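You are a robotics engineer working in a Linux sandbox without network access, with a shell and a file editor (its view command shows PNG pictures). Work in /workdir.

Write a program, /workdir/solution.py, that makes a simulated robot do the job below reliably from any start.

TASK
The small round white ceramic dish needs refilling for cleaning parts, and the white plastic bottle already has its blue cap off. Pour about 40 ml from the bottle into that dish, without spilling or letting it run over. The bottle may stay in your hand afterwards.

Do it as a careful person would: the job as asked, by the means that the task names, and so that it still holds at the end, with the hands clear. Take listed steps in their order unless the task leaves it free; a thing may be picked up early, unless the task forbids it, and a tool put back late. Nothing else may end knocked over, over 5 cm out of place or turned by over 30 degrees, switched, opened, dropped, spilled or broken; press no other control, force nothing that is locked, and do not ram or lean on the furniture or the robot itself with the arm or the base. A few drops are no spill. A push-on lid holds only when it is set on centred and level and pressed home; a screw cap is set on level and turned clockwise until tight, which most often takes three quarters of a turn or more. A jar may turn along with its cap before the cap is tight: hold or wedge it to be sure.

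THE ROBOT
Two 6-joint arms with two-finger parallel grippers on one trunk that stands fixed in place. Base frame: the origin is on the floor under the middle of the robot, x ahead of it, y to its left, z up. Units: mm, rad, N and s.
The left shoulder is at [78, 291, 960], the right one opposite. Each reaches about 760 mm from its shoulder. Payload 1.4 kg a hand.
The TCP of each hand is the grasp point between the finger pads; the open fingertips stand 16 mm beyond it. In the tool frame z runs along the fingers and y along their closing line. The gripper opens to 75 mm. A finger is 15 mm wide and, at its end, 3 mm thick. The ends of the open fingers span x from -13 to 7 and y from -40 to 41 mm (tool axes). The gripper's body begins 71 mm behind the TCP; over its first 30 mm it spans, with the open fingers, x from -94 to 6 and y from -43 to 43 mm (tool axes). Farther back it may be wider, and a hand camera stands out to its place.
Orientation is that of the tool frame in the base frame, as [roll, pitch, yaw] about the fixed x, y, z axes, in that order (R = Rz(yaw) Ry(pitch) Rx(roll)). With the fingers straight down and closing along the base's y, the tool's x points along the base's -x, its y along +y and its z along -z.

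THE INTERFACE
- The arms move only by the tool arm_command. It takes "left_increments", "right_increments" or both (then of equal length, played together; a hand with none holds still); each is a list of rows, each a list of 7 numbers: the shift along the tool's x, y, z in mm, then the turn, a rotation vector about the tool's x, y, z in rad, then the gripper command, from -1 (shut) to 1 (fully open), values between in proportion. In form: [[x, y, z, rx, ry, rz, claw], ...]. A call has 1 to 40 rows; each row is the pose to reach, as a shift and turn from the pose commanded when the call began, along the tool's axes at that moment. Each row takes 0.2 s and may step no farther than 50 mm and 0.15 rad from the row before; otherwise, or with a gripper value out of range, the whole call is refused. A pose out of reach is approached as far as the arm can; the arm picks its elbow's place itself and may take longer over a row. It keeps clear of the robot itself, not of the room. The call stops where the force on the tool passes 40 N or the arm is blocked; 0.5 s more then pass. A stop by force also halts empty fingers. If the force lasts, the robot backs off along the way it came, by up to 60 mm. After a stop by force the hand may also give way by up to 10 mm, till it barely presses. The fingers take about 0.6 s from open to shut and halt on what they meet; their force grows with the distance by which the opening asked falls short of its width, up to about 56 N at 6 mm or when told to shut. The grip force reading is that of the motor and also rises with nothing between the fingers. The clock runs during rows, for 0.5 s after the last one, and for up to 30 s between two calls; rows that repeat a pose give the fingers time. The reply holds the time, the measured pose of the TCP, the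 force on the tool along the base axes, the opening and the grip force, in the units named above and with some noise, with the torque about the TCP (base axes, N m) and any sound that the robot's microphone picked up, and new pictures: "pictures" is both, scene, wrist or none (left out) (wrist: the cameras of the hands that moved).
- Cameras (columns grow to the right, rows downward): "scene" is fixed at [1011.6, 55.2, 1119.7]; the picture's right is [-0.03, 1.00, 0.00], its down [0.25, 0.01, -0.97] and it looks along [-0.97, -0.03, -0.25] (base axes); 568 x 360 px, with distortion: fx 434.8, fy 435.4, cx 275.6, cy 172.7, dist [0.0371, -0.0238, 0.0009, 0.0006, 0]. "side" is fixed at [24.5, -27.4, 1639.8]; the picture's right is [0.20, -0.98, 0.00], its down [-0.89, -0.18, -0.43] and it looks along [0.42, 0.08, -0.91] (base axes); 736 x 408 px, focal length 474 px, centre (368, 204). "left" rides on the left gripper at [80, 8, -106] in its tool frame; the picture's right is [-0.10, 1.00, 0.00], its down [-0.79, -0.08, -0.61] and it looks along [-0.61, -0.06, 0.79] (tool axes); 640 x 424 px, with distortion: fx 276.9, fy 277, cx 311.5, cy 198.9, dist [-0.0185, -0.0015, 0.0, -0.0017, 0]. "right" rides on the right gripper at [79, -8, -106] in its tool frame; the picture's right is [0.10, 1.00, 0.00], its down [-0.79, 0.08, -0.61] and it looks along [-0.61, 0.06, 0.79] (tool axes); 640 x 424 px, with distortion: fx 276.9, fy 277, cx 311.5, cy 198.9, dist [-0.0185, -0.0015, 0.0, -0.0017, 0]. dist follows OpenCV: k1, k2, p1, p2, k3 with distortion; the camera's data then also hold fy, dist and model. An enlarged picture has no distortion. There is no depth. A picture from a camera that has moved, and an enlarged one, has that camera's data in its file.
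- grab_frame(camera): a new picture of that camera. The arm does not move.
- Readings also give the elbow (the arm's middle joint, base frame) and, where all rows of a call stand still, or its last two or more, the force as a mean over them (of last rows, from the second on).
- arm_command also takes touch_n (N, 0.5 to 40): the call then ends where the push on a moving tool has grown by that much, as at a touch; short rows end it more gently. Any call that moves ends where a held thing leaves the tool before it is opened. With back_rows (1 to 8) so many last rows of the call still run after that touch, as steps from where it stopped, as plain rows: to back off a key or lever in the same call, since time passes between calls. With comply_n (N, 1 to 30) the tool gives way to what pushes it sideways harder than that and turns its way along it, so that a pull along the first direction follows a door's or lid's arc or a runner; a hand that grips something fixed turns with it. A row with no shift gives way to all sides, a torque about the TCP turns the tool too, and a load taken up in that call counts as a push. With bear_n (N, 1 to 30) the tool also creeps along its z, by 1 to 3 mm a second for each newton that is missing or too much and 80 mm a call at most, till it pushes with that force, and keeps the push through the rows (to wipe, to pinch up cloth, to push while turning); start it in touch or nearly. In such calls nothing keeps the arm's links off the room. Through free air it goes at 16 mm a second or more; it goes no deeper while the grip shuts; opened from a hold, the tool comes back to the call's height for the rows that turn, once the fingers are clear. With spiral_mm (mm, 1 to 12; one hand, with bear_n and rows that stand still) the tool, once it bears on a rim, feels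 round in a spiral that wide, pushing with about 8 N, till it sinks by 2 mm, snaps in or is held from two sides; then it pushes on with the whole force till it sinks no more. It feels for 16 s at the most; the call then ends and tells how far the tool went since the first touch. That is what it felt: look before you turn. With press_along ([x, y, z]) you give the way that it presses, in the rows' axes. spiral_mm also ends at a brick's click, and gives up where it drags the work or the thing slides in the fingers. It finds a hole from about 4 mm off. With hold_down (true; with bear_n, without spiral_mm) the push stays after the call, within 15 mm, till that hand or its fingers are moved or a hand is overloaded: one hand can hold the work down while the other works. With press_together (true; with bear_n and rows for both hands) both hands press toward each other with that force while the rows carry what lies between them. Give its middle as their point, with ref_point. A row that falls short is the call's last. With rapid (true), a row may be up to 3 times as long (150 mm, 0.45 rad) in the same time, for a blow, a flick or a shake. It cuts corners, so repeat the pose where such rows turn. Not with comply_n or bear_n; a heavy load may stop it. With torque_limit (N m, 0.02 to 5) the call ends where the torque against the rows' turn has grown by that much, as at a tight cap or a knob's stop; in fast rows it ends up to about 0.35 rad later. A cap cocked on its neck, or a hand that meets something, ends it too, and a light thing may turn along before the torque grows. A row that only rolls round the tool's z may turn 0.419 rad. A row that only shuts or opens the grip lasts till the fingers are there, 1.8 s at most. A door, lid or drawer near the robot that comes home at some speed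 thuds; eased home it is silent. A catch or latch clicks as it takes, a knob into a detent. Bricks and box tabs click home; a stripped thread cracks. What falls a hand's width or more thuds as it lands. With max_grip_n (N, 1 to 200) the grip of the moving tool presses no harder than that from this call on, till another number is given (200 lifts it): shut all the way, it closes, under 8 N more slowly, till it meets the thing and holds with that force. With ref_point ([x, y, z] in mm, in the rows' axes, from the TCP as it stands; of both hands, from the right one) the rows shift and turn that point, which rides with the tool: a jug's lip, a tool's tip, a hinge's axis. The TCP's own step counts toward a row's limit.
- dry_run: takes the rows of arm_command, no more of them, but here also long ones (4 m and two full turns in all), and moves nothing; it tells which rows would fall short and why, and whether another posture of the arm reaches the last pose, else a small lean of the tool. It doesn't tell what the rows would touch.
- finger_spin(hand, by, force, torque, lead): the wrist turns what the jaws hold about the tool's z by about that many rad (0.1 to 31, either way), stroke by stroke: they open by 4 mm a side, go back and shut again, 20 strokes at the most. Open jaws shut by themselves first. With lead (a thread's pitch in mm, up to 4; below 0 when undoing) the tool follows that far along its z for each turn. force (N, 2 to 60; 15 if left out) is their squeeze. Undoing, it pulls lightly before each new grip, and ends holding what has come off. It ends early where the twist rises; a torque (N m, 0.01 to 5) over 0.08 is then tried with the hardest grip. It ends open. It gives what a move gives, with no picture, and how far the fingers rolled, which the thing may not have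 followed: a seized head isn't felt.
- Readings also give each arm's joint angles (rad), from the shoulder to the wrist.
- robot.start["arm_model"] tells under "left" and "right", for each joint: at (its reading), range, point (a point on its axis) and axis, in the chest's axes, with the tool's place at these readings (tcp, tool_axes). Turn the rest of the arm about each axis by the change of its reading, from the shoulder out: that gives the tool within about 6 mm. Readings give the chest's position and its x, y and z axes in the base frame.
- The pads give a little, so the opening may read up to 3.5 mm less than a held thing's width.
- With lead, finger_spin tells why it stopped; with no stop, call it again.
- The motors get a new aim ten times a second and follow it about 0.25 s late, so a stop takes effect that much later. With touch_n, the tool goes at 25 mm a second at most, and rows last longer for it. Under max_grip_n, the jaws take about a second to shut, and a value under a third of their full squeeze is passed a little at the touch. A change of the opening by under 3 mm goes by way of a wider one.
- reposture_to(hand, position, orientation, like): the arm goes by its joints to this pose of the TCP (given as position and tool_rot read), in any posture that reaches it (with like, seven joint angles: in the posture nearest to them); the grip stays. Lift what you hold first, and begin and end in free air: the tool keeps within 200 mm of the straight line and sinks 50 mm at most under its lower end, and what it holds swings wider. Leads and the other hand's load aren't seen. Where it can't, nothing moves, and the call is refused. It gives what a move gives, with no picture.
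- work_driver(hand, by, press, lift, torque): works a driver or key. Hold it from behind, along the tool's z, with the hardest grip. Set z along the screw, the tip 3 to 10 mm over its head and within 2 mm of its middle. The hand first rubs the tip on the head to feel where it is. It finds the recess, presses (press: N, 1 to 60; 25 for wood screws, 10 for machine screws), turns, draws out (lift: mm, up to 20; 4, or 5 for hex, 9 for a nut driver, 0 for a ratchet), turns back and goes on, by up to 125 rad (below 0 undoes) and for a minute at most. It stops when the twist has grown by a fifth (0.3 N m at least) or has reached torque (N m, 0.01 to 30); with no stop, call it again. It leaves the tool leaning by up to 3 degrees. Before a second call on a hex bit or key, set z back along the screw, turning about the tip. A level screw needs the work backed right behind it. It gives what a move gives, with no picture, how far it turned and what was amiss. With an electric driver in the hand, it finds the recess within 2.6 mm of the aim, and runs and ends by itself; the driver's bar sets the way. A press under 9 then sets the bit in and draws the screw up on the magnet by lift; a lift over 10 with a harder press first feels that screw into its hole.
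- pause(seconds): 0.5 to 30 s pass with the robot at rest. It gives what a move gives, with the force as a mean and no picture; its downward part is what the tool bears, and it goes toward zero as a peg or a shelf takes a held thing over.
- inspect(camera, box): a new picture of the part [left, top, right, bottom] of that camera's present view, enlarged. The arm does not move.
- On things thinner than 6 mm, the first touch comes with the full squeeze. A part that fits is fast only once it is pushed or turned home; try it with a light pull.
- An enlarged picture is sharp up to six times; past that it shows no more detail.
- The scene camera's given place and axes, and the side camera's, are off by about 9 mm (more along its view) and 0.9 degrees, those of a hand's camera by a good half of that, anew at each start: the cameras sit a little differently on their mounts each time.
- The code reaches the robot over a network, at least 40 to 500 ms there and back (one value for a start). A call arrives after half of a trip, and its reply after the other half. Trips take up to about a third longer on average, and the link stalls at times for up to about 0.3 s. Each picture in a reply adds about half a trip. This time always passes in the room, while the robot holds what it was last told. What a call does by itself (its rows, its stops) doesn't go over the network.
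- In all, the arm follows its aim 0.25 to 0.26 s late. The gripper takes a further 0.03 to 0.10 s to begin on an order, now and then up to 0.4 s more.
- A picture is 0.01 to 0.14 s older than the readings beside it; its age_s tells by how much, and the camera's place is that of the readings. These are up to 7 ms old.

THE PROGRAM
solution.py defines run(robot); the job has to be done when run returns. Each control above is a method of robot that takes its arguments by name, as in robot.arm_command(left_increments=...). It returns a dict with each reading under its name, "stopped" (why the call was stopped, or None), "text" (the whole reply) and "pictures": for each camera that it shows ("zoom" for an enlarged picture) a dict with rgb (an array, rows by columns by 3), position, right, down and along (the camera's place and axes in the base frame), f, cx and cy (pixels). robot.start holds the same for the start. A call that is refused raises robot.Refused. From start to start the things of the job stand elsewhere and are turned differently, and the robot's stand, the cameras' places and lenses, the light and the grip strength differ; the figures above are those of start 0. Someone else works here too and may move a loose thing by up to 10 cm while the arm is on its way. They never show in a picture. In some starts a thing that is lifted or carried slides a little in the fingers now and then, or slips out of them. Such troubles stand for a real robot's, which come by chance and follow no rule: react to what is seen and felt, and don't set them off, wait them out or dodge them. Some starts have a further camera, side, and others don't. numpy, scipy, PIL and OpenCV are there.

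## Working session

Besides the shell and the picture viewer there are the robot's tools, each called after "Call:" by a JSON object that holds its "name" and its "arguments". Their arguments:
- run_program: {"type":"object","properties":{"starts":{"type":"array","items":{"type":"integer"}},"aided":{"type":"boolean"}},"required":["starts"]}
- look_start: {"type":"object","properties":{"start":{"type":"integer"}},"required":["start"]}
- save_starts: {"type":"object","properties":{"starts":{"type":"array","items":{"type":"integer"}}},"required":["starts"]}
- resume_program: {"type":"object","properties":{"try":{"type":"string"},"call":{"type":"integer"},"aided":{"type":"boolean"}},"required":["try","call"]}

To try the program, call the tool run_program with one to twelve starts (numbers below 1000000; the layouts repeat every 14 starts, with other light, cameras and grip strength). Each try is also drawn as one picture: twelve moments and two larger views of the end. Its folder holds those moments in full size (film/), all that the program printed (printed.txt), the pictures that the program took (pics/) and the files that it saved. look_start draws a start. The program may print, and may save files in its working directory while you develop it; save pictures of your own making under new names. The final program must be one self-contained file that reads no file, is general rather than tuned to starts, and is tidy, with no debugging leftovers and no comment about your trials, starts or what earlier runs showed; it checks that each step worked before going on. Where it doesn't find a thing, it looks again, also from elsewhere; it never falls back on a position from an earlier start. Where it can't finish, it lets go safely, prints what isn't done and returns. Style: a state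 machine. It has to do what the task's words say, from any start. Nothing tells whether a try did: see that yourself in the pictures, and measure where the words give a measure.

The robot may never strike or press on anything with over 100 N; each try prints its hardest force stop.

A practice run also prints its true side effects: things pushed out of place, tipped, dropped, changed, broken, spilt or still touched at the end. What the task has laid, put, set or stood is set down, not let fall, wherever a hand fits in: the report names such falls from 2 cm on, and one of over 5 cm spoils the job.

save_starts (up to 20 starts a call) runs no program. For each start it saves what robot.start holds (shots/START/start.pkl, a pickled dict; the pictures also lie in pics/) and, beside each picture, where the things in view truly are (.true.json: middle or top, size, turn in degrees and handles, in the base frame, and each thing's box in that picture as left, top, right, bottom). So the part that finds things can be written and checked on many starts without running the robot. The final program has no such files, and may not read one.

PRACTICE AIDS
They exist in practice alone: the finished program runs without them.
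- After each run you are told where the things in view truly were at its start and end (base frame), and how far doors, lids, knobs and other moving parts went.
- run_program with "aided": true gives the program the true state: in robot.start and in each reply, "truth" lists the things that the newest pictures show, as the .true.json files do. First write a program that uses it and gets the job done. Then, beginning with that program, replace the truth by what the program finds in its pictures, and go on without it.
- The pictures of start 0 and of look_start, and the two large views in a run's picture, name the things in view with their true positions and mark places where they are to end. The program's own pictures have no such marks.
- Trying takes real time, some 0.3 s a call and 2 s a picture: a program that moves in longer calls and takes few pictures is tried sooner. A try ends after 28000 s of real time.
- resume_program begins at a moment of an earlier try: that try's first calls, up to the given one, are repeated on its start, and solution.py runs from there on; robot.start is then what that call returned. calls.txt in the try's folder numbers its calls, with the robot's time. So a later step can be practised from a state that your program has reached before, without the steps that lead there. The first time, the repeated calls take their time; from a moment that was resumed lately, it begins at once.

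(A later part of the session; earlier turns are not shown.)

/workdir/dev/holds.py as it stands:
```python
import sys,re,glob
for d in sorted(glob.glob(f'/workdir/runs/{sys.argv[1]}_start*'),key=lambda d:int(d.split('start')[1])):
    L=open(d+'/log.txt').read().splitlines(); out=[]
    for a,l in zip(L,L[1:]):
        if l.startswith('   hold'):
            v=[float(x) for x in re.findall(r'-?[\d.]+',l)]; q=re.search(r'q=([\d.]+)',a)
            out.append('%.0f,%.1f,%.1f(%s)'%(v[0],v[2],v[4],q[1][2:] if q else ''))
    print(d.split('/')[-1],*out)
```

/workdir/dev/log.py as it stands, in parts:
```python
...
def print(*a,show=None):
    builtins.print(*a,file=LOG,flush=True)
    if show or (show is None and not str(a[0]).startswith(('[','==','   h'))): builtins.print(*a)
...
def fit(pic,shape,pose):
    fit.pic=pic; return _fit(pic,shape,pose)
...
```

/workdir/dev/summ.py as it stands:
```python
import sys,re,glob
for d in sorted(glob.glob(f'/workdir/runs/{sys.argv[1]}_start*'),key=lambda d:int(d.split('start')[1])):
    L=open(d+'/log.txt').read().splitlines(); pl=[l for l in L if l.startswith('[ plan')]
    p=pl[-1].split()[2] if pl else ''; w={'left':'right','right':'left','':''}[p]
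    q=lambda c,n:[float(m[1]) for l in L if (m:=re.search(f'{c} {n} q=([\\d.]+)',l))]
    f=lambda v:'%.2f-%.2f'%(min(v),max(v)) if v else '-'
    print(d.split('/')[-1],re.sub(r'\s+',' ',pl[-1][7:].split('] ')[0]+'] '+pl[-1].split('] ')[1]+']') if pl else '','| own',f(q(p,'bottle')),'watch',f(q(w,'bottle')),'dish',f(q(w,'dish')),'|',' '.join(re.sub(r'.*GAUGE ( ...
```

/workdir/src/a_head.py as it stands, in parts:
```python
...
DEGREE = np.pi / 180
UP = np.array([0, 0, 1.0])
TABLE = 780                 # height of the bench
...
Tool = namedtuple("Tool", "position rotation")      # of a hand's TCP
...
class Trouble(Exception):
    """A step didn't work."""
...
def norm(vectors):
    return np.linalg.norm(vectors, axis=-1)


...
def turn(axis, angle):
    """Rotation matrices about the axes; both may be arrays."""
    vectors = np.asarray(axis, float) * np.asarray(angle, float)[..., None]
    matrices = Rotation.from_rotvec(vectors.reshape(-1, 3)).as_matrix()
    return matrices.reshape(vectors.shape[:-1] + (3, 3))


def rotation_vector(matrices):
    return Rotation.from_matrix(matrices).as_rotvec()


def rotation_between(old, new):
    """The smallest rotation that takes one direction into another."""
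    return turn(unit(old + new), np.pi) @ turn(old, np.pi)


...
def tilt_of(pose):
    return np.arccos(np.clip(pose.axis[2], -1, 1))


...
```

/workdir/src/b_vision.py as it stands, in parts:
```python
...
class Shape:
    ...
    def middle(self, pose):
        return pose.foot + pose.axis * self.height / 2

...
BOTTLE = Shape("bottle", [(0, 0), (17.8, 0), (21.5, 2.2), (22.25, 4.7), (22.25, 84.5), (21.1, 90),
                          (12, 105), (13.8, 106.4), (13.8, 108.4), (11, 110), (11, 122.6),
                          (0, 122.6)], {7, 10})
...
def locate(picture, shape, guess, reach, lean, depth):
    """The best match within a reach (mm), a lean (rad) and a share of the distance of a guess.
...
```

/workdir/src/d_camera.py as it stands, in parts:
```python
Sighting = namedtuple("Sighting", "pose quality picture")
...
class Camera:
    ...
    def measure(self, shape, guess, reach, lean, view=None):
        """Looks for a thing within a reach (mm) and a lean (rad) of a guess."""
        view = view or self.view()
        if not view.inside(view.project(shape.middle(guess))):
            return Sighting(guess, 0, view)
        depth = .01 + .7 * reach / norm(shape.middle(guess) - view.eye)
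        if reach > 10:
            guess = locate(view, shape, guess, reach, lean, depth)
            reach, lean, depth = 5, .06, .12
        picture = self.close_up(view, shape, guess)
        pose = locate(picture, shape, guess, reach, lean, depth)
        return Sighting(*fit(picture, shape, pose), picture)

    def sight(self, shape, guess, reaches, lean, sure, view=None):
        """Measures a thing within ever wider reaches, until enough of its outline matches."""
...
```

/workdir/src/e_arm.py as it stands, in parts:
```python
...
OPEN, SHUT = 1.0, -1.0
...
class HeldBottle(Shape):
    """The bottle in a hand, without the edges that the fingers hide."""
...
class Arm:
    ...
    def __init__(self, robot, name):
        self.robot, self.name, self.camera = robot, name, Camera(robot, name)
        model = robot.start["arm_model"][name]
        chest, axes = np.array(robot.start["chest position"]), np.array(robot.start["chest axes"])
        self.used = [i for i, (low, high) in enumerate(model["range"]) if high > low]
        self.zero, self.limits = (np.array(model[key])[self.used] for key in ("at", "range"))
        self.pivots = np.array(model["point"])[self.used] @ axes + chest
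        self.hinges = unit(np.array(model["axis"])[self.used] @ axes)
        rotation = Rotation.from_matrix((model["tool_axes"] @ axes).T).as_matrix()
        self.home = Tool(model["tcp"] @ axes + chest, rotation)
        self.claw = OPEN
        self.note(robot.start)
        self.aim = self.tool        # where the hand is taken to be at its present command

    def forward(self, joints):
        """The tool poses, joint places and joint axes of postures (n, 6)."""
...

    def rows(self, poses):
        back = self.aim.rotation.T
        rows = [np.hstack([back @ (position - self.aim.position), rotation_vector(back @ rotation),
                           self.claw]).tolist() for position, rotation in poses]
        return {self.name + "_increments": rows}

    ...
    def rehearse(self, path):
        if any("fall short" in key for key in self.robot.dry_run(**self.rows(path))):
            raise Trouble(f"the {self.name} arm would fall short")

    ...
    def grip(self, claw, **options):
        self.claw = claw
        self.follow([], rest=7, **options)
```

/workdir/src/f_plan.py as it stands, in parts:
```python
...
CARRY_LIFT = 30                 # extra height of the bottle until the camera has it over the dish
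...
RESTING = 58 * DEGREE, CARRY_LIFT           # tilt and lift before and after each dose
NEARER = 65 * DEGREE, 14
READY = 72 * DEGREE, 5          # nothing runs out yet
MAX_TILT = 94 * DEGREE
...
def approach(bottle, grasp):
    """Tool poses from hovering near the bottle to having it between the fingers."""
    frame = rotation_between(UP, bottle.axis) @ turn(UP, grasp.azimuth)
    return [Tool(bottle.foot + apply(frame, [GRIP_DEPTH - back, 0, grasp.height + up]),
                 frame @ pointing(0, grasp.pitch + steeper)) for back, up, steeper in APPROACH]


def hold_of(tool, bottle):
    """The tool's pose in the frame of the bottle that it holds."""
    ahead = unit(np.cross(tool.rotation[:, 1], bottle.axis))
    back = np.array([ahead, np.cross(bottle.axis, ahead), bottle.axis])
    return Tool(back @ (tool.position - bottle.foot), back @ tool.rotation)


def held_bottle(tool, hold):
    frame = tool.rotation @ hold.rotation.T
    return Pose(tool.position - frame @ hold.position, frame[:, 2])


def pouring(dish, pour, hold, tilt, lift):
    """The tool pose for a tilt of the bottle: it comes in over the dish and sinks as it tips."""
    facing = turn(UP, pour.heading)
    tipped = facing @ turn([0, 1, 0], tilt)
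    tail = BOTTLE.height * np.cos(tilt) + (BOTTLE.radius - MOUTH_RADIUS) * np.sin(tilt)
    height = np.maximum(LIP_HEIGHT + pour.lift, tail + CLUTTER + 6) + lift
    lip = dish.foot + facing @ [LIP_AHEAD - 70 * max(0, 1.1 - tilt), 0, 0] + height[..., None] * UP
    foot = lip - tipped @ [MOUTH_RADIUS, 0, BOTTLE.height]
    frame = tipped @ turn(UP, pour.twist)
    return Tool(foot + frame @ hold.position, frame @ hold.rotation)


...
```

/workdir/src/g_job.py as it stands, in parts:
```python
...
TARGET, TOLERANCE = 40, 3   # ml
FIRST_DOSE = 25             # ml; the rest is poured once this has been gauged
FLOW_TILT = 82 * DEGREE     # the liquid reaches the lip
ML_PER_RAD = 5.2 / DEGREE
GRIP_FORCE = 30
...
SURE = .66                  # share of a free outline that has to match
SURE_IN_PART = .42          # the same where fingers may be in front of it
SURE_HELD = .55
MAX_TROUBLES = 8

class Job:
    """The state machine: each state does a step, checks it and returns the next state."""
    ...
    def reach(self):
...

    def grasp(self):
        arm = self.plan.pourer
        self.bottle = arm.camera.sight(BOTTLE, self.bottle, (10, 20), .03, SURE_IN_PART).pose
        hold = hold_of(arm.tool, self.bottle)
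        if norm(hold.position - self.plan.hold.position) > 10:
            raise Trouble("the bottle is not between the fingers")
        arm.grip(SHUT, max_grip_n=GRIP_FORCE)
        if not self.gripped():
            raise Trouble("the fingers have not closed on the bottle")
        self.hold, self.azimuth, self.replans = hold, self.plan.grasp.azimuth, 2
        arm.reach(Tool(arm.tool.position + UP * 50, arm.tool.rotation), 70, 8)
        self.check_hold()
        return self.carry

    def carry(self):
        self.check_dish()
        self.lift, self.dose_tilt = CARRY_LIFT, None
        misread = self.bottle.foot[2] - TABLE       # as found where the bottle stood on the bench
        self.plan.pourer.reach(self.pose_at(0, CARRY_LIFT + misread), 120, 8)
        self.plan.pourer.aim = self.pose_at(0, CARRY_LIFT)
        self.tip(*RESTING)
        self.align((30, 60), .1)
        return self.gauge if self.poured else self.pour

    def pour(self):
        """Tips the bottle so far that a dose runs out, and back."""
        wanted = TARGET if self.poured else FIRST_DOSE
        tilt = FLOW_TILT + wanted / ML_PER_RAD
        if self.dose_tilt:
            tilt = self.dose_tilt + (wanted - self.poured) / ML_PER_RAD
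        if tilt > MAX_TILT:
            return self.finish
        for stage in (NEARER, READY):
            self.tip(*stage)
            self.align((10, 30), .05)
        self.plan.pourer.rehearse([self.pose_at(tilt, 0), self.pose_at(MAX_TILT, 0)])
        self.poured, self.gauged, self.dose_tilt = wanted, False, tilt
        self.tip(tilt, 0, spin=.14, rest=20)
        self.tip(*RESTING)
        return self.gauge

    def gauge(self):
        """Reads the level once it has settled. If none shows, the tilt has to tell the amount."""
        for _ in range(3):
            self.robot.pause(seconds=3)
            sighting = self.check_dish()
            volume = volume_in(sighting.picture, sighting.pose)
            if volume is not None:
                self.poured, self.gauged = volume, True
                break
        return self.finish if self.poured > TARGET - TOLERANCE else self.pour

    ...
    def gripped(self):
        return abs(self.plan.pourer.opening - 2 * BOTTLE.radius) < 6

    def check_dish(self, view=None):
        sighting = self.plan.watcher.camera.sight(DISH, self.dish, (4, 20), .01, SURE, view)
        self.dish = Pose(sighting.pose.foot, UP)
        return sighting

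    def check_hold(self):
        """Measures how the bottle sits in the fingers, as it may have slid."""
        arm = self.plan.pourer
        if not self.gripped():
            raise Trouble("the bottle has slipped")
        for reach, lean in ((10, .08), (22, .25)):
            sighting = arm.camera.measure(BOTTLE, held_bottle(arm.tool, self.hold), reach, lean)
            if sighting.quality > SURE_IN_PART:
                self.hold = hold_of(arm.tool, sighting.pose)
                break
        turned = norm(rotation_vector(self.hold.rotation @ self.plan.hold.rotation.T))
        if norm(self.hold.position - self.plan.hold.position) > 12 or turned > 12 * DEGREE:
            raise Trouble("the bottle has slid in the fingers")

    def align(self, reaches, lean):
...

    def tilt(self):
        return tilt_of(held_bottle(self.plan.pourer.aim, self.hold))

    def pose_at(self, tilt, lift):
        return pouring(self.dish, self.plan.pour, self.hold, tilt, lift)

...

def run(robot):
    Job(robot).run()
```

View /tmp/m2.png

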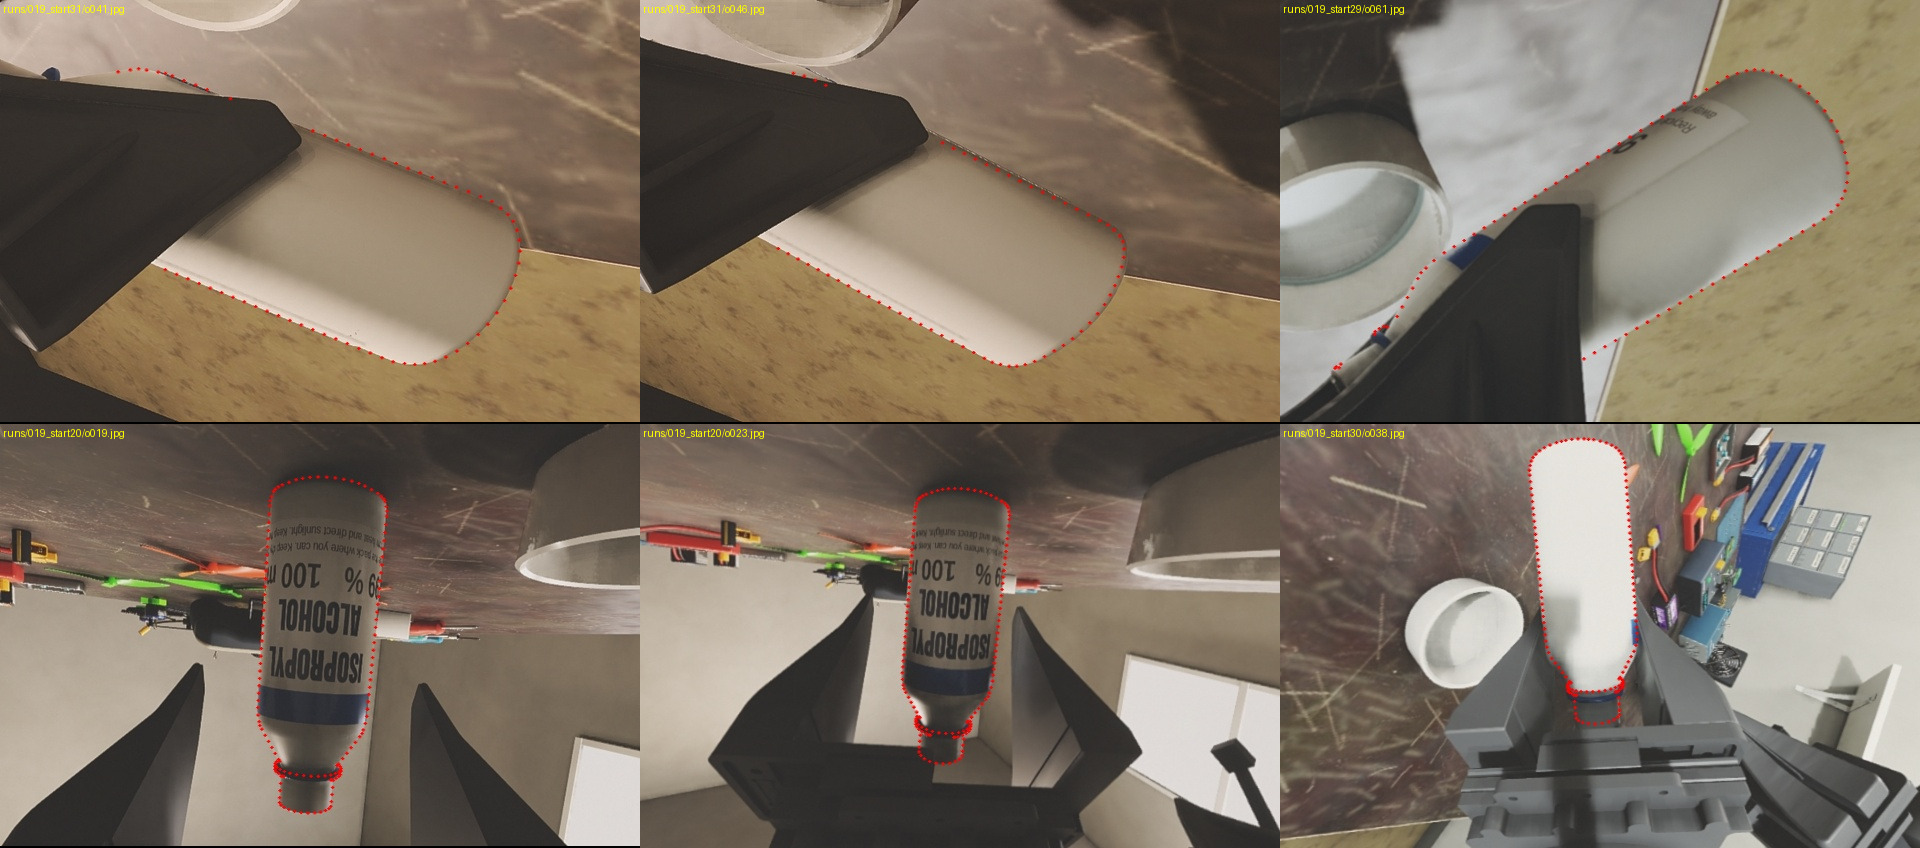

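```bash
cd /workdir; python3 - <<'E'
def sub(f,a,b):
    s=open(f).read(); assert s.count(a)==1,(f,a,s.count(a)); open(f,'w').write(s.replace(a,b))
sub('src/d_camera.py','''        pose = locate(picture, shape, guess, reach, lean, depth)
        return Sighting(*fit(picture, shape, pose), picture)
''','''        near = Sighting(*fit(picture, shape, guess), picture)
        wide = Sighting(*fit(picture, shape, locate(picture, shape, guess, reach, lean, depth)), picture)
        return wide if wide.quality > near.quality + .03 else near
''')
sub('src/e_arm.py',"""        self.aim = self.tool        # where the hand is taken to be at its present command
""","""        self.aim = self.tool        # where the hand is taken to be at its present command
        self.misreading = np.zeros((2, 3))      # the shift and turn from its reading to the truth
""")
sub('src/e_arm.py',"""    def rows(self, poses):""","""    def take_bearings(self):
        \"\"\"Takes the hand to be where it reads, corrected by what a camera has seen.\"\"\"
        shift, twist = self.misreading
        self.aim = Tool(self.tool.position + shift, turn(twist, 1) @ self.tool.rotation)

    def rows(self, poses):""")
sub('src/f_plan.py','''def pouring(dish''','''def misreading(tool, hold, seen):
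    """The shift and turn from a hand's reading to where it is, given a sighting of its bottle."""
    read = held_bottle(tool, hold)
    fix = rotation_between(read.axis, seen.axis)
    return seen.foot + fix @ (tool.position - read.foot) - tool.position, rotation_vector(fix)


def differ(one, other, distance, angle):
    """Whether two tool poses are farther apart than a distance or an angle."""
    return (norm(one.position - other.position) > distance
            or norm(rotation_vector(one.rotation @ other.rotation.T)) > angle)


def pouring(dish''')
g='src/g_job.py'
s=open(g).read()
a=s.index('    def grasp(self)'); b=s.index('    def gauge(self)')
s=s[:a]+'''    def grasp(self):
        arm = self.plan.pourer
        for slack in (5, 7, 10):
            self.bottle = arm.camera.sight(BOTTLE, self.bottle, (10, 20), .03, SURE_IN_PART).pose
            hold = hold_of(arm.tool, self.bottle)
            if not differ(hold, self.plan.hold, slack, .2):
                break
            arm.reach(approach(self.bottle, self.plan.grasp)[-1], 80)
        else:
            raise Trouble("the bottle is not between the fingers")
        arm.grip(SHUT, max_grip_n=GRIP_FORCE)
        if not self.gripped():
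            raise Trouble("the fingers have not closed on the bottle")
        self.hold, self.azimuth, self.replans = hold, self.plan.grasp.azimuth, 2
        arm.reach(Tool(arm.tool.position + UP * 50, arm.tool.rotation), 70, 8)
        self.check_hold()
        return self.carry

    def carry(self):
        arm = self.plan.pourer
        self.check_dish()
        self.lift, self.dose_tilt = CARRY_LIFT, None
        too_high = self.bottle.foot[2] - TABLE      # the hand read so where the bottle stood
        arm.reach(self.pose_at(0, CARRY_LIFT + too_high), 120, 8)
        arm.aim = self.pose_at(0, CARRY_LIFT)
        self.check_dish()
        return self.align

    def align(self):
        """Tilts the bottle over the dish and finds, from several sightings, where it truly is."""
        arm, camera, sightings = self.plan.pourer, self.plan.watcher.camera, []
        for stage in (RESTING, NEARER, READY):
            self.tip(*stage)
            self.check_hold()
            if sightings:
                arm.take_bearings()
            view, expected = camera.view(), held_bottle(arm.aim, self.hold)
            self.check_dish(view)
            seen = camera.sight(HeldBottle(arm.aim, expected), expected,
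                                (10, 30) if sightings else (30, 60), .08, SURE, view).pose
            sightings.append((arm.tool, seen))
            arm.misreading = np.median([misreading(tool, self.hold, seen) for tool, seen in sightings], 0)
            arm.take_bearings()
        if self.poured:
            self.tip(*RESTING)
            return self.gauge
        return self.pour

    def pour(self):
        """Tips the bottle so far that a dose runs out, and back."""
        arm, wanted = self.plan.pourer, TARGET if self.poured else FIRST_DOSE
        tilt = FLOW_TILT + wanted / ML_PER_RAD
        if self.dose_tilt:
            tilt = self.dose_tilt + (wanted - self.poured) / ML_PER_RAD
        if tilt > MAX_TILT + 2 * DEGREE:
            return self.finish
        if self.poured:
            self.tip(*READY)
            self.check_hold()
            self.check_dish()
            arm.take_bearings()
        arm.rehearse([self.pose_at(tilt, 0), self.pose_at(MAX_TILT, 0)])
        self.poured, self.gauged, self.dose_tilt = wanted, False, tilt
        self.tip(tilt, 0, spin=.14, rest=20)
        self.tip(*RESTING)
        return self.gauge

'''+s[b:]
a=s.index('    def check_hold(self)'); b=s.index('    def tilt(self)')
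s=s[:a]+'''    def check_hold(self):
        """Measures how the bottle sits in the fingers, as it may have slid."""
        arm = self.plan.pourer
        if not self.gripped():
            raise Trouble("the bottle has slipped")
        with suppress(Trouble):
            expected = held_bottle(arm.tool, self.hold)
            hold = hold_of(arm.tool, arm.camera.sight(BOTTLE, expected, (10, 22), .12, SURE_IN_PART).pose)
            if differ(hold, self.hold, 1.5, DEGREE):
                self.hold = hold
        if differ(self.hold, self.plan.hold, 14, 12 * DEGREE):
            raise Trouble("the bottle has slid in the fingers")

'''+s[b:]
s=s.replace("SURE_HELD = .55\n","").replace("ML_PER_RAD = 5.2 / DEGREE","ML_PER_RAD = 4.9 / DEGREE")
open(g,'w').write(s)
sub('dev/log.py',"def run(robot):","""_tip=Job.tip
def tip(s,tilt,lift,spin=.4,rest=1):
    _tip(s,tilt,lift,spin,rest)
    if rest==20:
        a=s.plan.pourer; aim=a.aim; a.take_bearings(); b=held_bottle(a.aim,s.hold); d=a.aim.position-aim.position; a.aim=aim
        print('[ DOSE asked %.1f read %.1f'%(tilt/DEGREE,tilt_of(b)/DEGREE),d,'mis',a.misreading[0],a.misreading[1]/DEGREE,'mid',BOTTLE.middle(b))
Job.tip=tip
def run(robot):""")
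E
sed -i "s/if 'GAUGE' in l))/if 'GAUGE' in l),'read',*[l.split()[5] for l in L if 'DOSE' in l])/" dev/summ.py
./build.sh dev/log.py
```

```text
1114 solution.py
```

Call:
{"name": "run_program", "arguments": {"starts": [20,29,31,38,39,40,41,42,43,44], "aided": true}}

```text
start 20: the program ran to its end; ended at 109 s after 69 calls; force stops 0; side effects: none; picture: runs/020_start20/film.png
truly, at the start (base frame, mm): alcohol bottle middle [692.0, -28.0, 841.0], turned -62.0 degrees; cleaning dish middle [605.0, 30.0, 794.0], turned 166.0 degrees
truly, at the end (base frame, mm): alcohol bottle middle [640.0, -37.0, 895.0], turned -18.0 degrees; cleaning dish middle [605.0, 30.0, 794.0], turned 166.0 degrees; alcohol bottle cap middle [650.0, 220.0, 787.0], turned 90.0 degrees; orange right-turning propeller middle [861.0, -42.0, 783.0], turned -134.0 degrees; capacitor middle [871.0, -151.0, 790.0], turned -170.0 degrees; orange left-turning propeller middle [876.0, 100.0, 783.0], turned -171.0 degrees; spare battery connector middle [913.0, -153.0, 784.0], turned 131.0 degrees; purple battery plug middle [939.0, -150.0, 784.0], turned 96.0 degrees; battery lead middle [926.0, -211.0, 790.0]; green left-turning propeller middle [965.0, 9.0, 783.0], turned 152.0 degrees; battery lead middle [934.0, -211.0, 790.0]; purple flight battery middle [920.0, -295.0, 795.0], turned -92.0 degrees; white parts tray middle [1026.0, 224.0, 797.0], turned 92.0 degrees; green right-turning propeller middle [1047.0, -87.0, 783.0], turned 115.0 degrees; arm switch middle [1074.0, 21.0, 854.0], turned to -16.0 degrees (shut -16.0, open 16.0); transmitter model wheel middle [1077.0, 79.0, 847.0], turned to -0.0 degrees (shut 0.0, open 360.0)
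truly, parts that move: transmitter model wheel turns from 0 (shut) to 360 (open) degrees: -0 at the start, -0 to -0 on the way, -0 at the end; arm switch turns from -16 (shut) to 16 (open) degrees: -16 at the start, -16 to -16 on the way, -16 at the end
Done: the dish holds about 44 ml.

start 29: the program ran to its end; ended at 93 s after 65 calls; force stops 0; side effects: none; picture: runs/020_start29/film.png
truly, at the start (base frame, mm): alcohol bottle middle [500.0, 27.0, 841.0], turned 103.0 degrees; cleaning dish middle [408.0, -65.0, 794.0], turned 172.0 degrees; alcohol bottle cap middle [400.0, 170.0, 787.0], turned 90.0 degrees; capacitor middle [621.0, -201.0, 790.0], turned -170.0 degrees; orange right-turning propeller middle [611.0, -92.0, 783.0], turned -134.0 degrees; spare battery connector middle [663.0, -203.0, 784.0], turned 131.0 degrees
truly, at the end (base frame, mm): alcohol bottle middle [330.0, -76.0, 879.0], turned 106.0 degrees; cleaning dish middle [408.0, -65.0, 794.0], turned 172.0 degrees; capacitor middle [621.0, -201.0, 790.0], turned -170.0 degrees; spare battery connector middle [663.0, -203.0, 784.0], turned 131.0 degrees; alcohol bottle cap middle [400.0, 170.0, 787.0], turned 90.0 degrees; orange right-turning propeller middle [611.0, -92.0, 783.0], turned -134.0 degrees; battery lead middle [676.0, -261.0, 790.0]; battery lead middle [683.0, -261.0, 790.0]; purple battery plug middle [689.0, -201.0, 784.0], turned 96.0 degrees; purple flight battery middle [670.0, -345.0, 795.0], turned -92.0 degrees; purple standoff middle [705.0, -204.0, 783.0], turned 90.0 degrees; orange left-turning propeller middle [626.0, 50.0, 783.0], turned -171.0 degrees; battery charger plug middle [602.0, -510.0, 828.0], turned 90.0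 degrees; green left-turning propeller middle [715.0, -42.0, 783.0], turned 152.0 degrees; battery checker middle [795.0, -268.0, 793.0], turned 90.0 degrees; green right-turning propeller middle [797.0, -137.0, 783.0], turned 115.0 degrees
truly, parts that move: transmitter model wheel turns from 0 (shut) to 360 (open) degrees: -0 at the start, -0 to -0 on the way, -0 at the end; charger start key slides from 0 (shut) to 2 (open) mm: -0 at the start, -0 to -0 on the way, -0 at the end; beeper switch turns from -16 (shut) to 16 (open) degrees: -16 at the start, -16 to -16 on the way, -16 at the end
Done: the dish holds about 39 ml.

start 31: the program ran to its end; ended at 92 s after 63 calls; force stops 0; side effects: none; picture: runs/020_start31/film.png
truly, at the start (base frame, mm): alcohol bottle middle [473.0, 233.0, 841.0], turned 178.0 degrees; cleaning dish middle [431.0, 92.0, 794.0], turned 77.0 degrees; battery charger plug middle [602.0, -460.0, 828.0], turned 90.0 degrees; alcohol bottle cap middle [400.0, 220.0, 787.0], turned 90.0 degrees; capacitor middle [621.0, -151.0, 790.0], turned -170.0 degrees; purple flight battery middle [670.0, -295.0, 795.0], turned -92.0 degrees; battery lead middle [676.0, -211.0, 790.0]; battery lead middle [683.0, -211.0, 790.0]; spare battery connector middle [663.0, -153.0, 784.0], turned 131.0 degrees; battery charger cord middle [685.0, -438.0, 802.0]; soldering station plug middle [602.0, -560.0, 828.0], turned 90.0 degrees; purple battery plug middle [689.0, -151.0, 784.0], turned 96.0 degrees; purple standoff middle [705.0, -154.0, 783.0], turned 90.0 degrees; orange right-turning propeller middle [611.0, -42.0, 783.0], turned -134.0 degrees; soldering station cord middle [675.0, -559.0, 806.0];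 battery charger middle [790.0, -350.0, 809.0], turned 90.0 degrees
truly, at the end (base frame, mm): alcohol bottle middle [365.0, 53.0, 894.0], turned -169.0 degrees; cleaning dish middle [431.0, 92.0, 794.0], turned 77.0 degrees; alcohol bottle cap middle [400.0, 220.0, 787.0], turned 90.0 degrees; orange right-turning propeller middle [611.0, -42.0, 783.0], turned -134.0 degrees; orange left-turning propeller middle [626.0, 100.0, 783.0], turned -171.0 degrees; capacitor middle [621.0, -151.0, 790.0], turned -170.0 degrees; green left-turning propeller middle [715.0, 8.0, 783.0], turned 152.0 degrees; spare battery connector middle [663.0, -153.0, 784.0], turned 131.0 degrees; purple battery plug middle [689.0, -151.0, 784.0], turned 96.0 degrees; purple standoff middle [705.0, -154.0, 783.0], turned 90.0 degrees; battery lead middle [676.0, -211.0, 790.0]; arm switch middle [824.0, 20.0, 854.0], turned to -16.0 degrees (shut -16.0, open 16.0); battery lead middle [683.0, -211.0, 790.0]; green right-turning propeller middle [797.0, -87.0, 783.0], turned 115.0 degrees; drone transmitter middle [844.0, 79.0, 799.0], turned 93.0 degrees; purple flight battery middle [670.0, -295.0, 795.0], turned -92.0 degrees
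truly, parts that move: arm switch turns from -16 (shut) to 16 (open) degrees: -16 at the start, -16 to -16 on the way, -16 at the end; transmitter model wheel turns from 0 (shut) to 360 (open) degrees: -0 at the start, -0 to -0 on the way, -0 at the end; beeper switch turns from -16 (shut) to 16 (open) degrees: -16 at the start, -16 to -16 on the way, -16 at the end
Done: the dish holds about 39 ml.

start 38: the program ran to its end; ended at 94 s after 64 calls; force stops 0; side effects: none; picture: runs/020_start38/film.png
truly, at the start (base frame, mm): alcohol bottle middle [512.0, 82.0, 841.0], turned 130.0 degrees; cleaning dish middle [483.0, -110.0, 794.0], turned 115.0 degrees; alcohol bottle cap middle [450.0, 170.0, 787.0], turned 90.0 degrees
truly, at the end (base frame, mm): alcohol bottle middle [528.0, -50.0, 891.0], turned 87.0 degrees; cleaning dish middle [483.0, -110.0, 794.0], turned 115.0 degrees; capacitor middle [671.0, -201.0, 790.0], turned -170.0 degrees; orange right-turning propeller middle [661.0, -92.0, 783.0], turned -134.0 degrees; spare battery connector middle [713.0, -203.0, 784.0], turned 131.0 degrees; battery lead middle [726.0, -261.0, 790.0]; battery lead middle [734.0, -261.0, 790.0]; purple battery plug middle [739.0, -201.0, 784.0], turned 96.0 degrees; orange left-turning propeller middle [676.0, 50.0, 783.0], turned -171.0 degrees; purple flight battery middle [720.0, -345.0, 795.0], turned -92.0 degrees; purple standoff middle [755.0, -204.0, 783.0], turned 90.0 degrees; alcohol bottle cap middle [450.0, 170.0, 787.0], turned 90.0 degrees; green left-turning propeller middle [765.0, -41.0, 783.0], turned 152.0 degrees; charger start key middle [820.0, -365.0, 828.0], slid to -0.0 (shut 0.0, open 2.0); battery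 checker middle [845.0, -268.0, 793.0], turned 90.0 degrees; battery charger plug middle [652.0, -510.0, 828.0], turned 90.0 degrees
truly, parts that move: charger start key slides from 0 (shut) to 2 (open) mm: -0 at the start, -0 to -0 on the way, -0 at the end
Done: the dish holds about 37 ml.

start 39: the program ran to its end; ended at 96 s after 65 calls; force stops 0; side effects: none; picture: runs/020_start39/film.png
truly, at the start (base frame, mm): alcohol bottle middle [474.0, 8.0, 841.0], turned 50.0 degrees; cleaning dish middle [477.0, -130.0, 794.0], turned -47.0 degrees; alcohol bottle cap middle [450.0, 120.0, 787.0], turned 90.0 degrees
truly, at the end (base frame, mm): alcohol bottle middle [529.0, -77.0, 893.0], turned 7.0 degrees; cleaning dish middle [477.0, -130.0, 794.0], turned -47.0 degrees; capacitor middle [671.0, -251.0, 790.0], turned -170.0 degrees; orange right-turning propeller middle [661.0, -142.0, 783.0], turned -134.0 degrees; spare battery connector middle [713.0, -253.0, 784.0], turned 131.0 degrees; orange left-turning propeller middle [676.0, 0.0, 783.0], turned -171.0 degrees; battery lead middle [726.0, -311.0, 790.0]; purple battery plug middle [739.0, -251.0, 784.0], turned 96.0 degrees; battery lead middle [734.0, -311.0, 790.0]; alcohol bottle cap middle [450.0, 120.0, 787.0], turned 90.0 degrees; purple standoff middle [755.0, -254.0, 783.0], turned 90.0 degrees; purple flight battery middle [720.0, -395.0, 795.0], turned -92.0 degrees; green left-turning propeller middle [765.0, -91.0, 783.0], turned 152.0 degrees; green right-turning propeller middle [847.0, -187.0, 783.0], turned 115.0 degrees; battery checker middle [845.0, -318.0, 793.0], turned 90.0 degrees; arm switch middle [874.0, -79.0, 854.0], turned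 to -16.0 degrees (shut -16.0, open 16.0)
truly, parts that move: charger mode switch turns from -18 (shut) to 18 (open) degrees: -18 at the start, -18 to -18 on the way, -18 at the end; arm switch turns from -16 (shut) to 16 (open) degrees: -16 at the start, -16 to -16 on the way, -16 at the end
Done: the dish holds about 41 ml.

start 40: the program ran to its end; ended at 106 s after 65 calls; force stops 0; side effects: none; picture: runs/020_start40/film.png
truly, at the start (base frame, mm): alcohol bottle middle [444.0, -17.0, 841.0], turned -86.0 degrees; cleaning dish middle [457.0, -147.0, 794.0], turned -144.0 degrees; alcohol bottle cap middle [450.0, 170.0, 787.0], turned 90.0 degrees; capacitor middle [671.0, -201.0, 790.0], turned -170.0 degrees
truly, at the end (base frame, mm): alcohol bottle middle [513.0, -92.0, 881.0], turned -123.0 degrees; cleaning dish middle [457.0, -147.0, 794.0], turned -144.0 degrees; orange right-turning propeller middle [661.0, -92.0, 783.0], turned -134.0 degrees; capacitor middle [671.0, -201.0, 790.0], turned -170.0 degrees; battery lead middle [726.0, -261.0, 790.0]; spare battery connector middle [713.0, -203.0, 784.0], turned 131.0 degrees; battery lead middle [733.0, -261.0, 790.0]; purple flight battery middle [720.0, -345.0, 795.0], turned -92.0 degrees; purple battery plug middle [739.0, -201.0, 784.0], turned 96.0 degrees; orange left-turning propeller middle [676.0, 50.0, 783.0], turned -171.0 degrees; purple standoff middle [755.0, -204.0, 783.0], turned 90.0 degrees; battery charger plug middle [652.0, -510.0, 828.0], turned 90.0 degrees; green left-turning propeller middle [765.0, -42.0, 783.0], turned 152.0 degrees; alcohol bottle cap middle [450.0, 170.0, 787.0], turned 90.0 degrees; battery charger cord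 middle [735.0, -488.0, 802.0]; battery checker middle [845.0, -268.0, 793.0], turned 90.0 degrees
Done: the dish holds about 42 ml.

start 41: the program ran to its end; ended at 134 s after 67 calls; force stops 0; side effects: none; picture: runs/020_start41/film.png
truly, at the start (base frame, mm): alcohol bottle middle [429.0, 76.0, 841.0], turned -42.0 degrees; cleaning dish middle [421.0, -194.0, 794.0], turned -158.0 degrees; alcohol bottle cap middle [400.0, 170.0, 787.0], turned 90.0 degrees; capacitor middle [621.0, -201.0, 790.0], turned -170.0 degrees; orange right-turning propeller middle [611.0, -92.0, 783.0], turned -134.0 degrees; spare battery connector middle [663.0, -203.0, 784.0], turned 131.0 degrees
truly, at the end (base frame, mm): alcohol bottle middle [355.0, -162.0, 874.0], turned -96.0 degrees; cleaning dish middle [421.0, -194.0, 794.0], turned -158.0 degrees; orange right-turning propeller middle [611.0, -92.0, 783.0], turned -134.0 degrees; orange left-turning propeller middle [626.0, 50.0, 783.0], turned -171.0 degrees; green left-turning propeller middle [715.0, -42.0, 783.0], turned 152.0 degrees; alcohol bottle cap middle [400.0, 170.0, 787.0], turned 90.0 degrees; spare battery connector middle [663.0, -203.0, 784.0], turned 131.0 degrees; purple battery plug middle [689.0, -201.0, 784.0], turned 96.0 degrees; purple standoff middle [705.0, -204.0, 783.0], turned 90.0 degrees; battery lead middle [676.0, -261.0, 790.0]; battery lead middle [683.0, -261.0, 790.0]; transmitter model wheel middle [828.0, 28.0, 847.0], turned to -0.0 degrees (shut 0.0, open 360.0); purple flight battery middle [670.0, -345.0, 795.0], turned -92.0 degrees; green right-turning propeller middle [797.0, -137.0, 783.0], turned 115.0 degrees; drone transmitter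 middle [844.0, 29.0, 799.0], turned 93.0 degrees; white parts tray middle [776.0, 174.0, 797.0], turned 92.0 degrees
truly, parts that move: transmitter model wheel turns from 0 (shut) to 360 (open) degrees: -0 at the start, -0 to -0 on the way, -0 at the end; arm switch turns from -16 (shut) to 16 (open) degrees: -16 at the start, -16 to -16 on the way, -16 at the end; beeper switch turns from -16 (shut) to 16 (open) degrees: -16 at the start, -16 to -16 on the way, -16 at the end
Done: the dish holds about 37 ml.

start 42: the program ran to its end; ended at 101 s after 67 calls; force stops 0; side effects: none; picture: runs/020_start42/film.png
truly, at the start (base frame, mm): alcohol bottle middle [325.0, 30.0, 841.0], turned 87.0 degrees; cleaning dish middle [492.0, 45.0, 794.0], turned -80.0 degrees; alcohol bottle cap middle [400.0, 170.0, 787.0], turned 90.0 degrees; orange left-turning propeller middle [626.0, 50.0, 783.0], turned -171.0 degrees; orange right-turning propeller middle [611.0, -92.0, 783.0], turned -134.0 degrees; capacitor middle [621.0, -201.0, 790.0], turned -170.0 degrees
truly, at the end (base frame, mm): alcohol bottle middle [415.0, 69.0, 884.0], turned 48.0 degrees; cleaning dish middle [492.0, 45.0, 794.0], turned -80.0 degrees; alcohol bottle cap middle [400.0, 170.0, 787.0], turned 90.0 degrees; orange left-turning propeller middle [626.0, 50.0, 783.0], turned -171.0 degrees; orange right-turning propeller middle [611.0, -92.0, 783.0], turned -134.0 degrees; white parts tray middle [776.0, 174.0, 797.0], turned 92.0 degrees; green left-turning propeller middle [715.0, -41.0, 783.0], turned 152.0 degrees; red screwdriver middle [751.0, 264.0, 792.0], turned 175.0 degrees; transmitter model wheel middle [828.0, 29.0, 847.0],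 turned to -0.0 degrees (shut 0.0, open 360.0); drone transmitter middle [844.0, 30.0, 799.0], turned 93.0 degrees; capacitor middle [621.0, -201.0, 790.0], turned -170.0 degrees; rubber battery pad middle [880.0, 194.0, 781.0], turned 90.0 degrees; steel tweezers middle [822.0, 329.0, 782.0], turned 96.0 degrees; spare battery connector middle [663.0, -203.0, 784.0], turned 131.0 degrees; 200 mm cable tie middle [909.0, 228.0, 784.0], turned 6.0 degrees; 250 mm cable tie middle [909.0, 244.0, 783.0], turned 6.0 degrees
truly, parts that move: transmitter model wheel turns from 0 (shut) to 360 (open) degrees: -0 at the start, -0 to -0 on the way, -0 at the end; roll stick turns from 0 (shut) to 22 (open) degrees: -0 at the start, -0 to -0 on the way, -0 at the end; beeper switch turns from -16 (shut) to 16 (open) degrees: -16 at the start, -16 to -16 on the way, -16 at the end
Done: the dish holds about 41 ml.

start 43: the program ran to its end; ended at 96 s after 63 calls; force stops 0; side effects: none; picture: runs/020_start43/film.png
truly, at the start (base frame, mm): alcohol bottle middle [500.0, 27.0, 841.0], turned 103.0 degrees; cleaning dish middle [408.0, -65.0, 794.0], turned 172.0 degrees; alcohol bottle cap middle [400.0, 170.0, 787.0], turned 90.0 degrees; capacitor middle [621.0, -201.0, 790.0], turned -170.0 degrees; orange right-turning propeller middle [611.0, -92.0, 783.0], turned -134.0 degrees; spare battery connector middle [663.0, -203.0, 784.0], turned 131.0 degrees; orange left-turning propeller middle [626.0, 50.0, 783.0], turned -171.0 degrees
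truly, at the end (base frame, mm): alcohol bottle middle [334.0, -76.0, 877.0], turned 98.0 degrees; cleaning dish middle [408.0, -65.0, 794.0], turned 172.0 degrees; orange right-turning propeller middle [611.0, -92.0, 783.0], turned -134.0 degrees; alcohol bottle cap middle [400.0, 170.0, 787.0], turned 90.0 degrees; purple flight battery middle [670.0, -345.0, 795.0], turned -92.0 degrees; orange left-turning propeller middle [626.0, 50.0, 783.0], turned -171.0 degrees; green left-turning propeller middle [715.0, -42.0, 783.0], turned 152.0 degrees; battery charger plug middle [602.0, -510.0, 828.0], turned 90.0 degrees; charger start key middle [770.0, -365.0, 828.0], slid to -0.0 (shut 0.0, open 2.0); battery checker middle [795.0, -268.0, 793.0], turned 90.0 degrees; green right-turning propeller middle [797.0, -137.0, 783.0], turned 115.0 degrees; battery charger cord middle [685.0, -488.0, 802.0]; arm switch middle [824.0, -30.0, 854.0], turned to -16.0 degrees (shut -16.0, open 16.0); battery charger middle [790.0, -400.0, 809.0], turned 90.0 degrees; charger mode switch middle [816.0, -396.0, 839.0], turned to -18.0 degrees (shut -18.0, open 18.0); charge current dial middle [812.0, -434.0, 838.0], turned to 0.0 degrees (shut 0.0, open 120.0)
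truly, parts that move: charger start key slides from 0 (shut) to 2 (open) mm: -0 at the start, -0 to -0 on the way, -0 at the end; arm switch turns from -16 (shut) to 16 (open) degrees: -16 at the start, -16 to -16 on the way, -16 at the end; charger mode switch turns from -18 (shut) to 18 (open) degrees: -18 at the start, -18 to -18 on the way, -18 at the end; charge current dial turns from 0 (shut) to 120 (open) degrees: 0 at the start, 0 to 0 on the way, 0 at the end; beeper switch turns from -16 (shut) to 16 (open) degrees: -16 at the start, -16 to -16 on the way, -16 at the end; transmitter model wheel turns from 0 (shut) to 360 (open) degrees: -0 at the start, -0 to -0 on the way, -0 at the end; roll stick turns from 0 (shut) to 22 (open) degrees: -0 at the start, -0 to -0 on the way, -0 at the end
Done: the dish holds about 41 ml.

start 44: the program ran to its end; ended at 101 s after 69 calls; force stops 0; side effects: none; picture: runs/020_start44/film.png
truly, at the start (base frame, mm): alcohol bottle middle [477.0, 68.0, 841.0], turned 69.0 degrees; cleaning dish middle [504.0, -58.0, 794.0], turned 105.0 degrees; alcohol bottle cap middle [450.0, 170.0, 787.0], turned 90.0 degrees; capacitor middle [671.0, -201.0, 790.0], turned -170.0 degrees; orange right-turning propeller middle [661.0, -92.0, 783.0], turned -134.0 degrees
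truly, at the end (base frame, mm): alcohol bottle middle [566.0, -10.0, 890.0], turned 18.0 degrees; cleaning dish middle [504.0, -58.0, 794.0], turned 105.0 degrees; capacitor middle [671.0, -201.0, 790.0], turned -170.0 degrees; orange right-turning propeller middle [661.0, -92.0, 783.0], turned -134.0 degrees; orange left-turning propeller middle [676.0, 50.0, 783.0], turned -171.0 degrees; spare battery connector middle [713.0, -203.0, 784.0], turned 131.0 degrees; purple battery plug middle [739.0, -201.0, 784.0], turned 96.0 degrees; battery lead middle [726.0, -261.0, 790.0]; battery lead middle [733.0, -261.0, 790.0]; purple standoff middle [755.0, -204.0, 783.0], turned 90.0 degrees; green left-turning propeller middle [765.0, -42.0, 783.0], turned 152.0 degrees; alcohol bottle cap middle [450.0, 170.0, 787.0], turned 90.0 degrees; purple flight battery middle [720.0, -345.0, 795.0], turned -92.0 degrees; green right-turning propeller middle [847.0, -137.0, 783.0], turned 115.0 degrees; arm switch middle [874.0, -30.0, 854.0], turned to -16.0 degrees (shut -16.0, open 16.0); transmitter model wheel middle [878.0, 28.0, 847.0], turned to -0.0 degrees (shut 0.0, open 360.0)
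truly, parts that move: charger start key slides from 0 (shut) to 2 (open) mm: -0 at the start, -0 to -0 on the way, -0 at the end; arm switch turns from -16 (shut) to 16 (open) degrees: -16 at the start, -16 to -16 on the way, -16 at the end; transmitter model wheel turns from 0 (shut) to 360 (open) degrees: -0 at the start, -0 to -0 on the way, -0 at the end; beeper switch turns from -16 (shut) to 16 (open) degrees: -16 at the start, -16 to -16 on the way, -16 at the end
Done: the dish holds about 41 ml.
```

```bash
cd /workdir; python3 dev/summ.py 020; python3 dev/holds.py 020
```

```text
020_start20 right -1.57 grasp [24.2 30. ] pour [122.4 -60. ] | own 0.52-0.87 watch 0.77-0.86 dish 0.87-0.95 | 22.7(0.064)@87.1 43.8(0.061)@90.6 read 87.3 91.1
020_start29 left -1.04 grasp [-33.1 30. ] pour [ 11.8 -40. ] | own 0.59-0.90 watch 0.78-0.85 dish 0.81-0.88 | 24.3(0.078)@87.1 39.4(0.072)@90.3 read 87.1 90.3
020_start31 left -1.30 grasp [ 2.7 30. ] pour [ 32.7 -20. ] | own 0.62-0.86 watch 0.86-0.92 dish 0.88-0.94 | 30.6(0.076)@87.1 38.7(0.074)@89.0 read 87.2 88.3
020_start38 left -1.45 grasp [-26.2 30. ] pour [-134.2 60. ] | own 0.57-0.81 watch 0.74-0.83 dish 0.89-0.96 | 28.0(0.087)@87.1 37.2(0.09)@89.5 read 87.1 89.7
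020_start39 left -1.43 grasp [-34.3 30. ] pour [-135.1 60. ] | own 0.49-0.89 watch 0.82-0.86 dish 0.82-0.90 | 27.4(0.094)@87.1 40.9(0.087)@89.7 read 87.2 89.9
020_start40 left -1.45 grasp [-38.4 30. ] pour [-137.1 60. ] | own 0.65-0.85 watch 0.84-0.88 dish 0.87-0.99 | 24.9(0.065)@87.1 42.2(0.066)@90.2 read 87.0 90.5
020_start41 right -1.32 grasp [47.1 30. ] pour [-27.8 20. ] | own 0.62-0.89 watch 0.80-0.91 dish 0.73-0.90 | 28.7(0.045)@87.1 37.5(0.042)@89.4 read 87.0 89.0
020_start42 right -1.08 grasp [70.7 30. ] pour [-21.8 50. ] | own 0.49-0.81 watch 0.81-0.82 dish 0.74-0.85 | 25.2(0.048)@87.1 40.6(0.045)@90.1 read 87.1 90.5
020_start43 left -0.89 grasp [-32.8 30. ] pour [ 12.5 -50. ] | own 0.57-0.89 watch 0.84-0.87 dish 0.88-0.93 | 24.9(0.105)@87.1 41.3(0.095)@90.2 read 86.9 90.2
020_start44 left -1.55 grasp [-28.3 30. ] pour [-143.2 60. ] | own 0.55-0.90 watch 0.73-0.87 dish 0.88-0.92 | 27.1(0.096)@87.1 41.3(0.092)@89.7 read 86.9 90.0
020_start20 6,74.6,28.7(64) 6,74.6,28.7(66) 6,74.6,28.7(70) 6,74.6,28.7(68) 7,73.9,28.7(63)
020_start29 3,67.8,30.1(59) 4,73.7,34.0(72) 4,73.7,34.0(74) 4,73.7,34.0(72) 5,73.9,36.5(72)
020_start31 4,69.3,30.2(65) 4,69.3,30.2(62) 4,69.3,30.2(70) 4,69.3,30.2(72) 4,69.3,30.2(72)
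020_start38 5,71.8,29.8(59) 6,72.4,30.8(65) 8,72.2,32.3(66) 8,72.2,32.3(68) 8,72.2,32.3(69)
020_start39 3,69.0,31.1(64) 4,69.6,32.3(68) 4,69.6,32.3(66) 4,69.6,33.3(66) 4,69.6,33.3(66)
020_start40 5,70.8,30.8(66) 6,73.7,33.3(68) 6,73.7,33.3(70) 6,73.7,33.3(65) 6,73.7,33.3(66)
020_start41 6,70.3,32.3(64) 6,70.3,32.3(68) 6,70.3,32.3(72) 6,70.3,32.3(73) 6,70.3,32.3(74)
020_start42 2,68.0,29.8(50) 4,68.8,28.5(50) 4,68.8,28.5(52) 4,68.8,28.5(53) 4,68.8,28.5(51)
020_start43 5,73.0,28.1(57) 5,73.0,28.1(60) 5,73.0,28.1(62) 5,73.0,28.1(59) 5,73.0,28.1(60)
020_start44 4,69.3,28.4(58) 5,69.5,29.9(72) 5,69.5,29.9(69) 5,69.5,29.9(67) 5,69.5,29.9(66)
```

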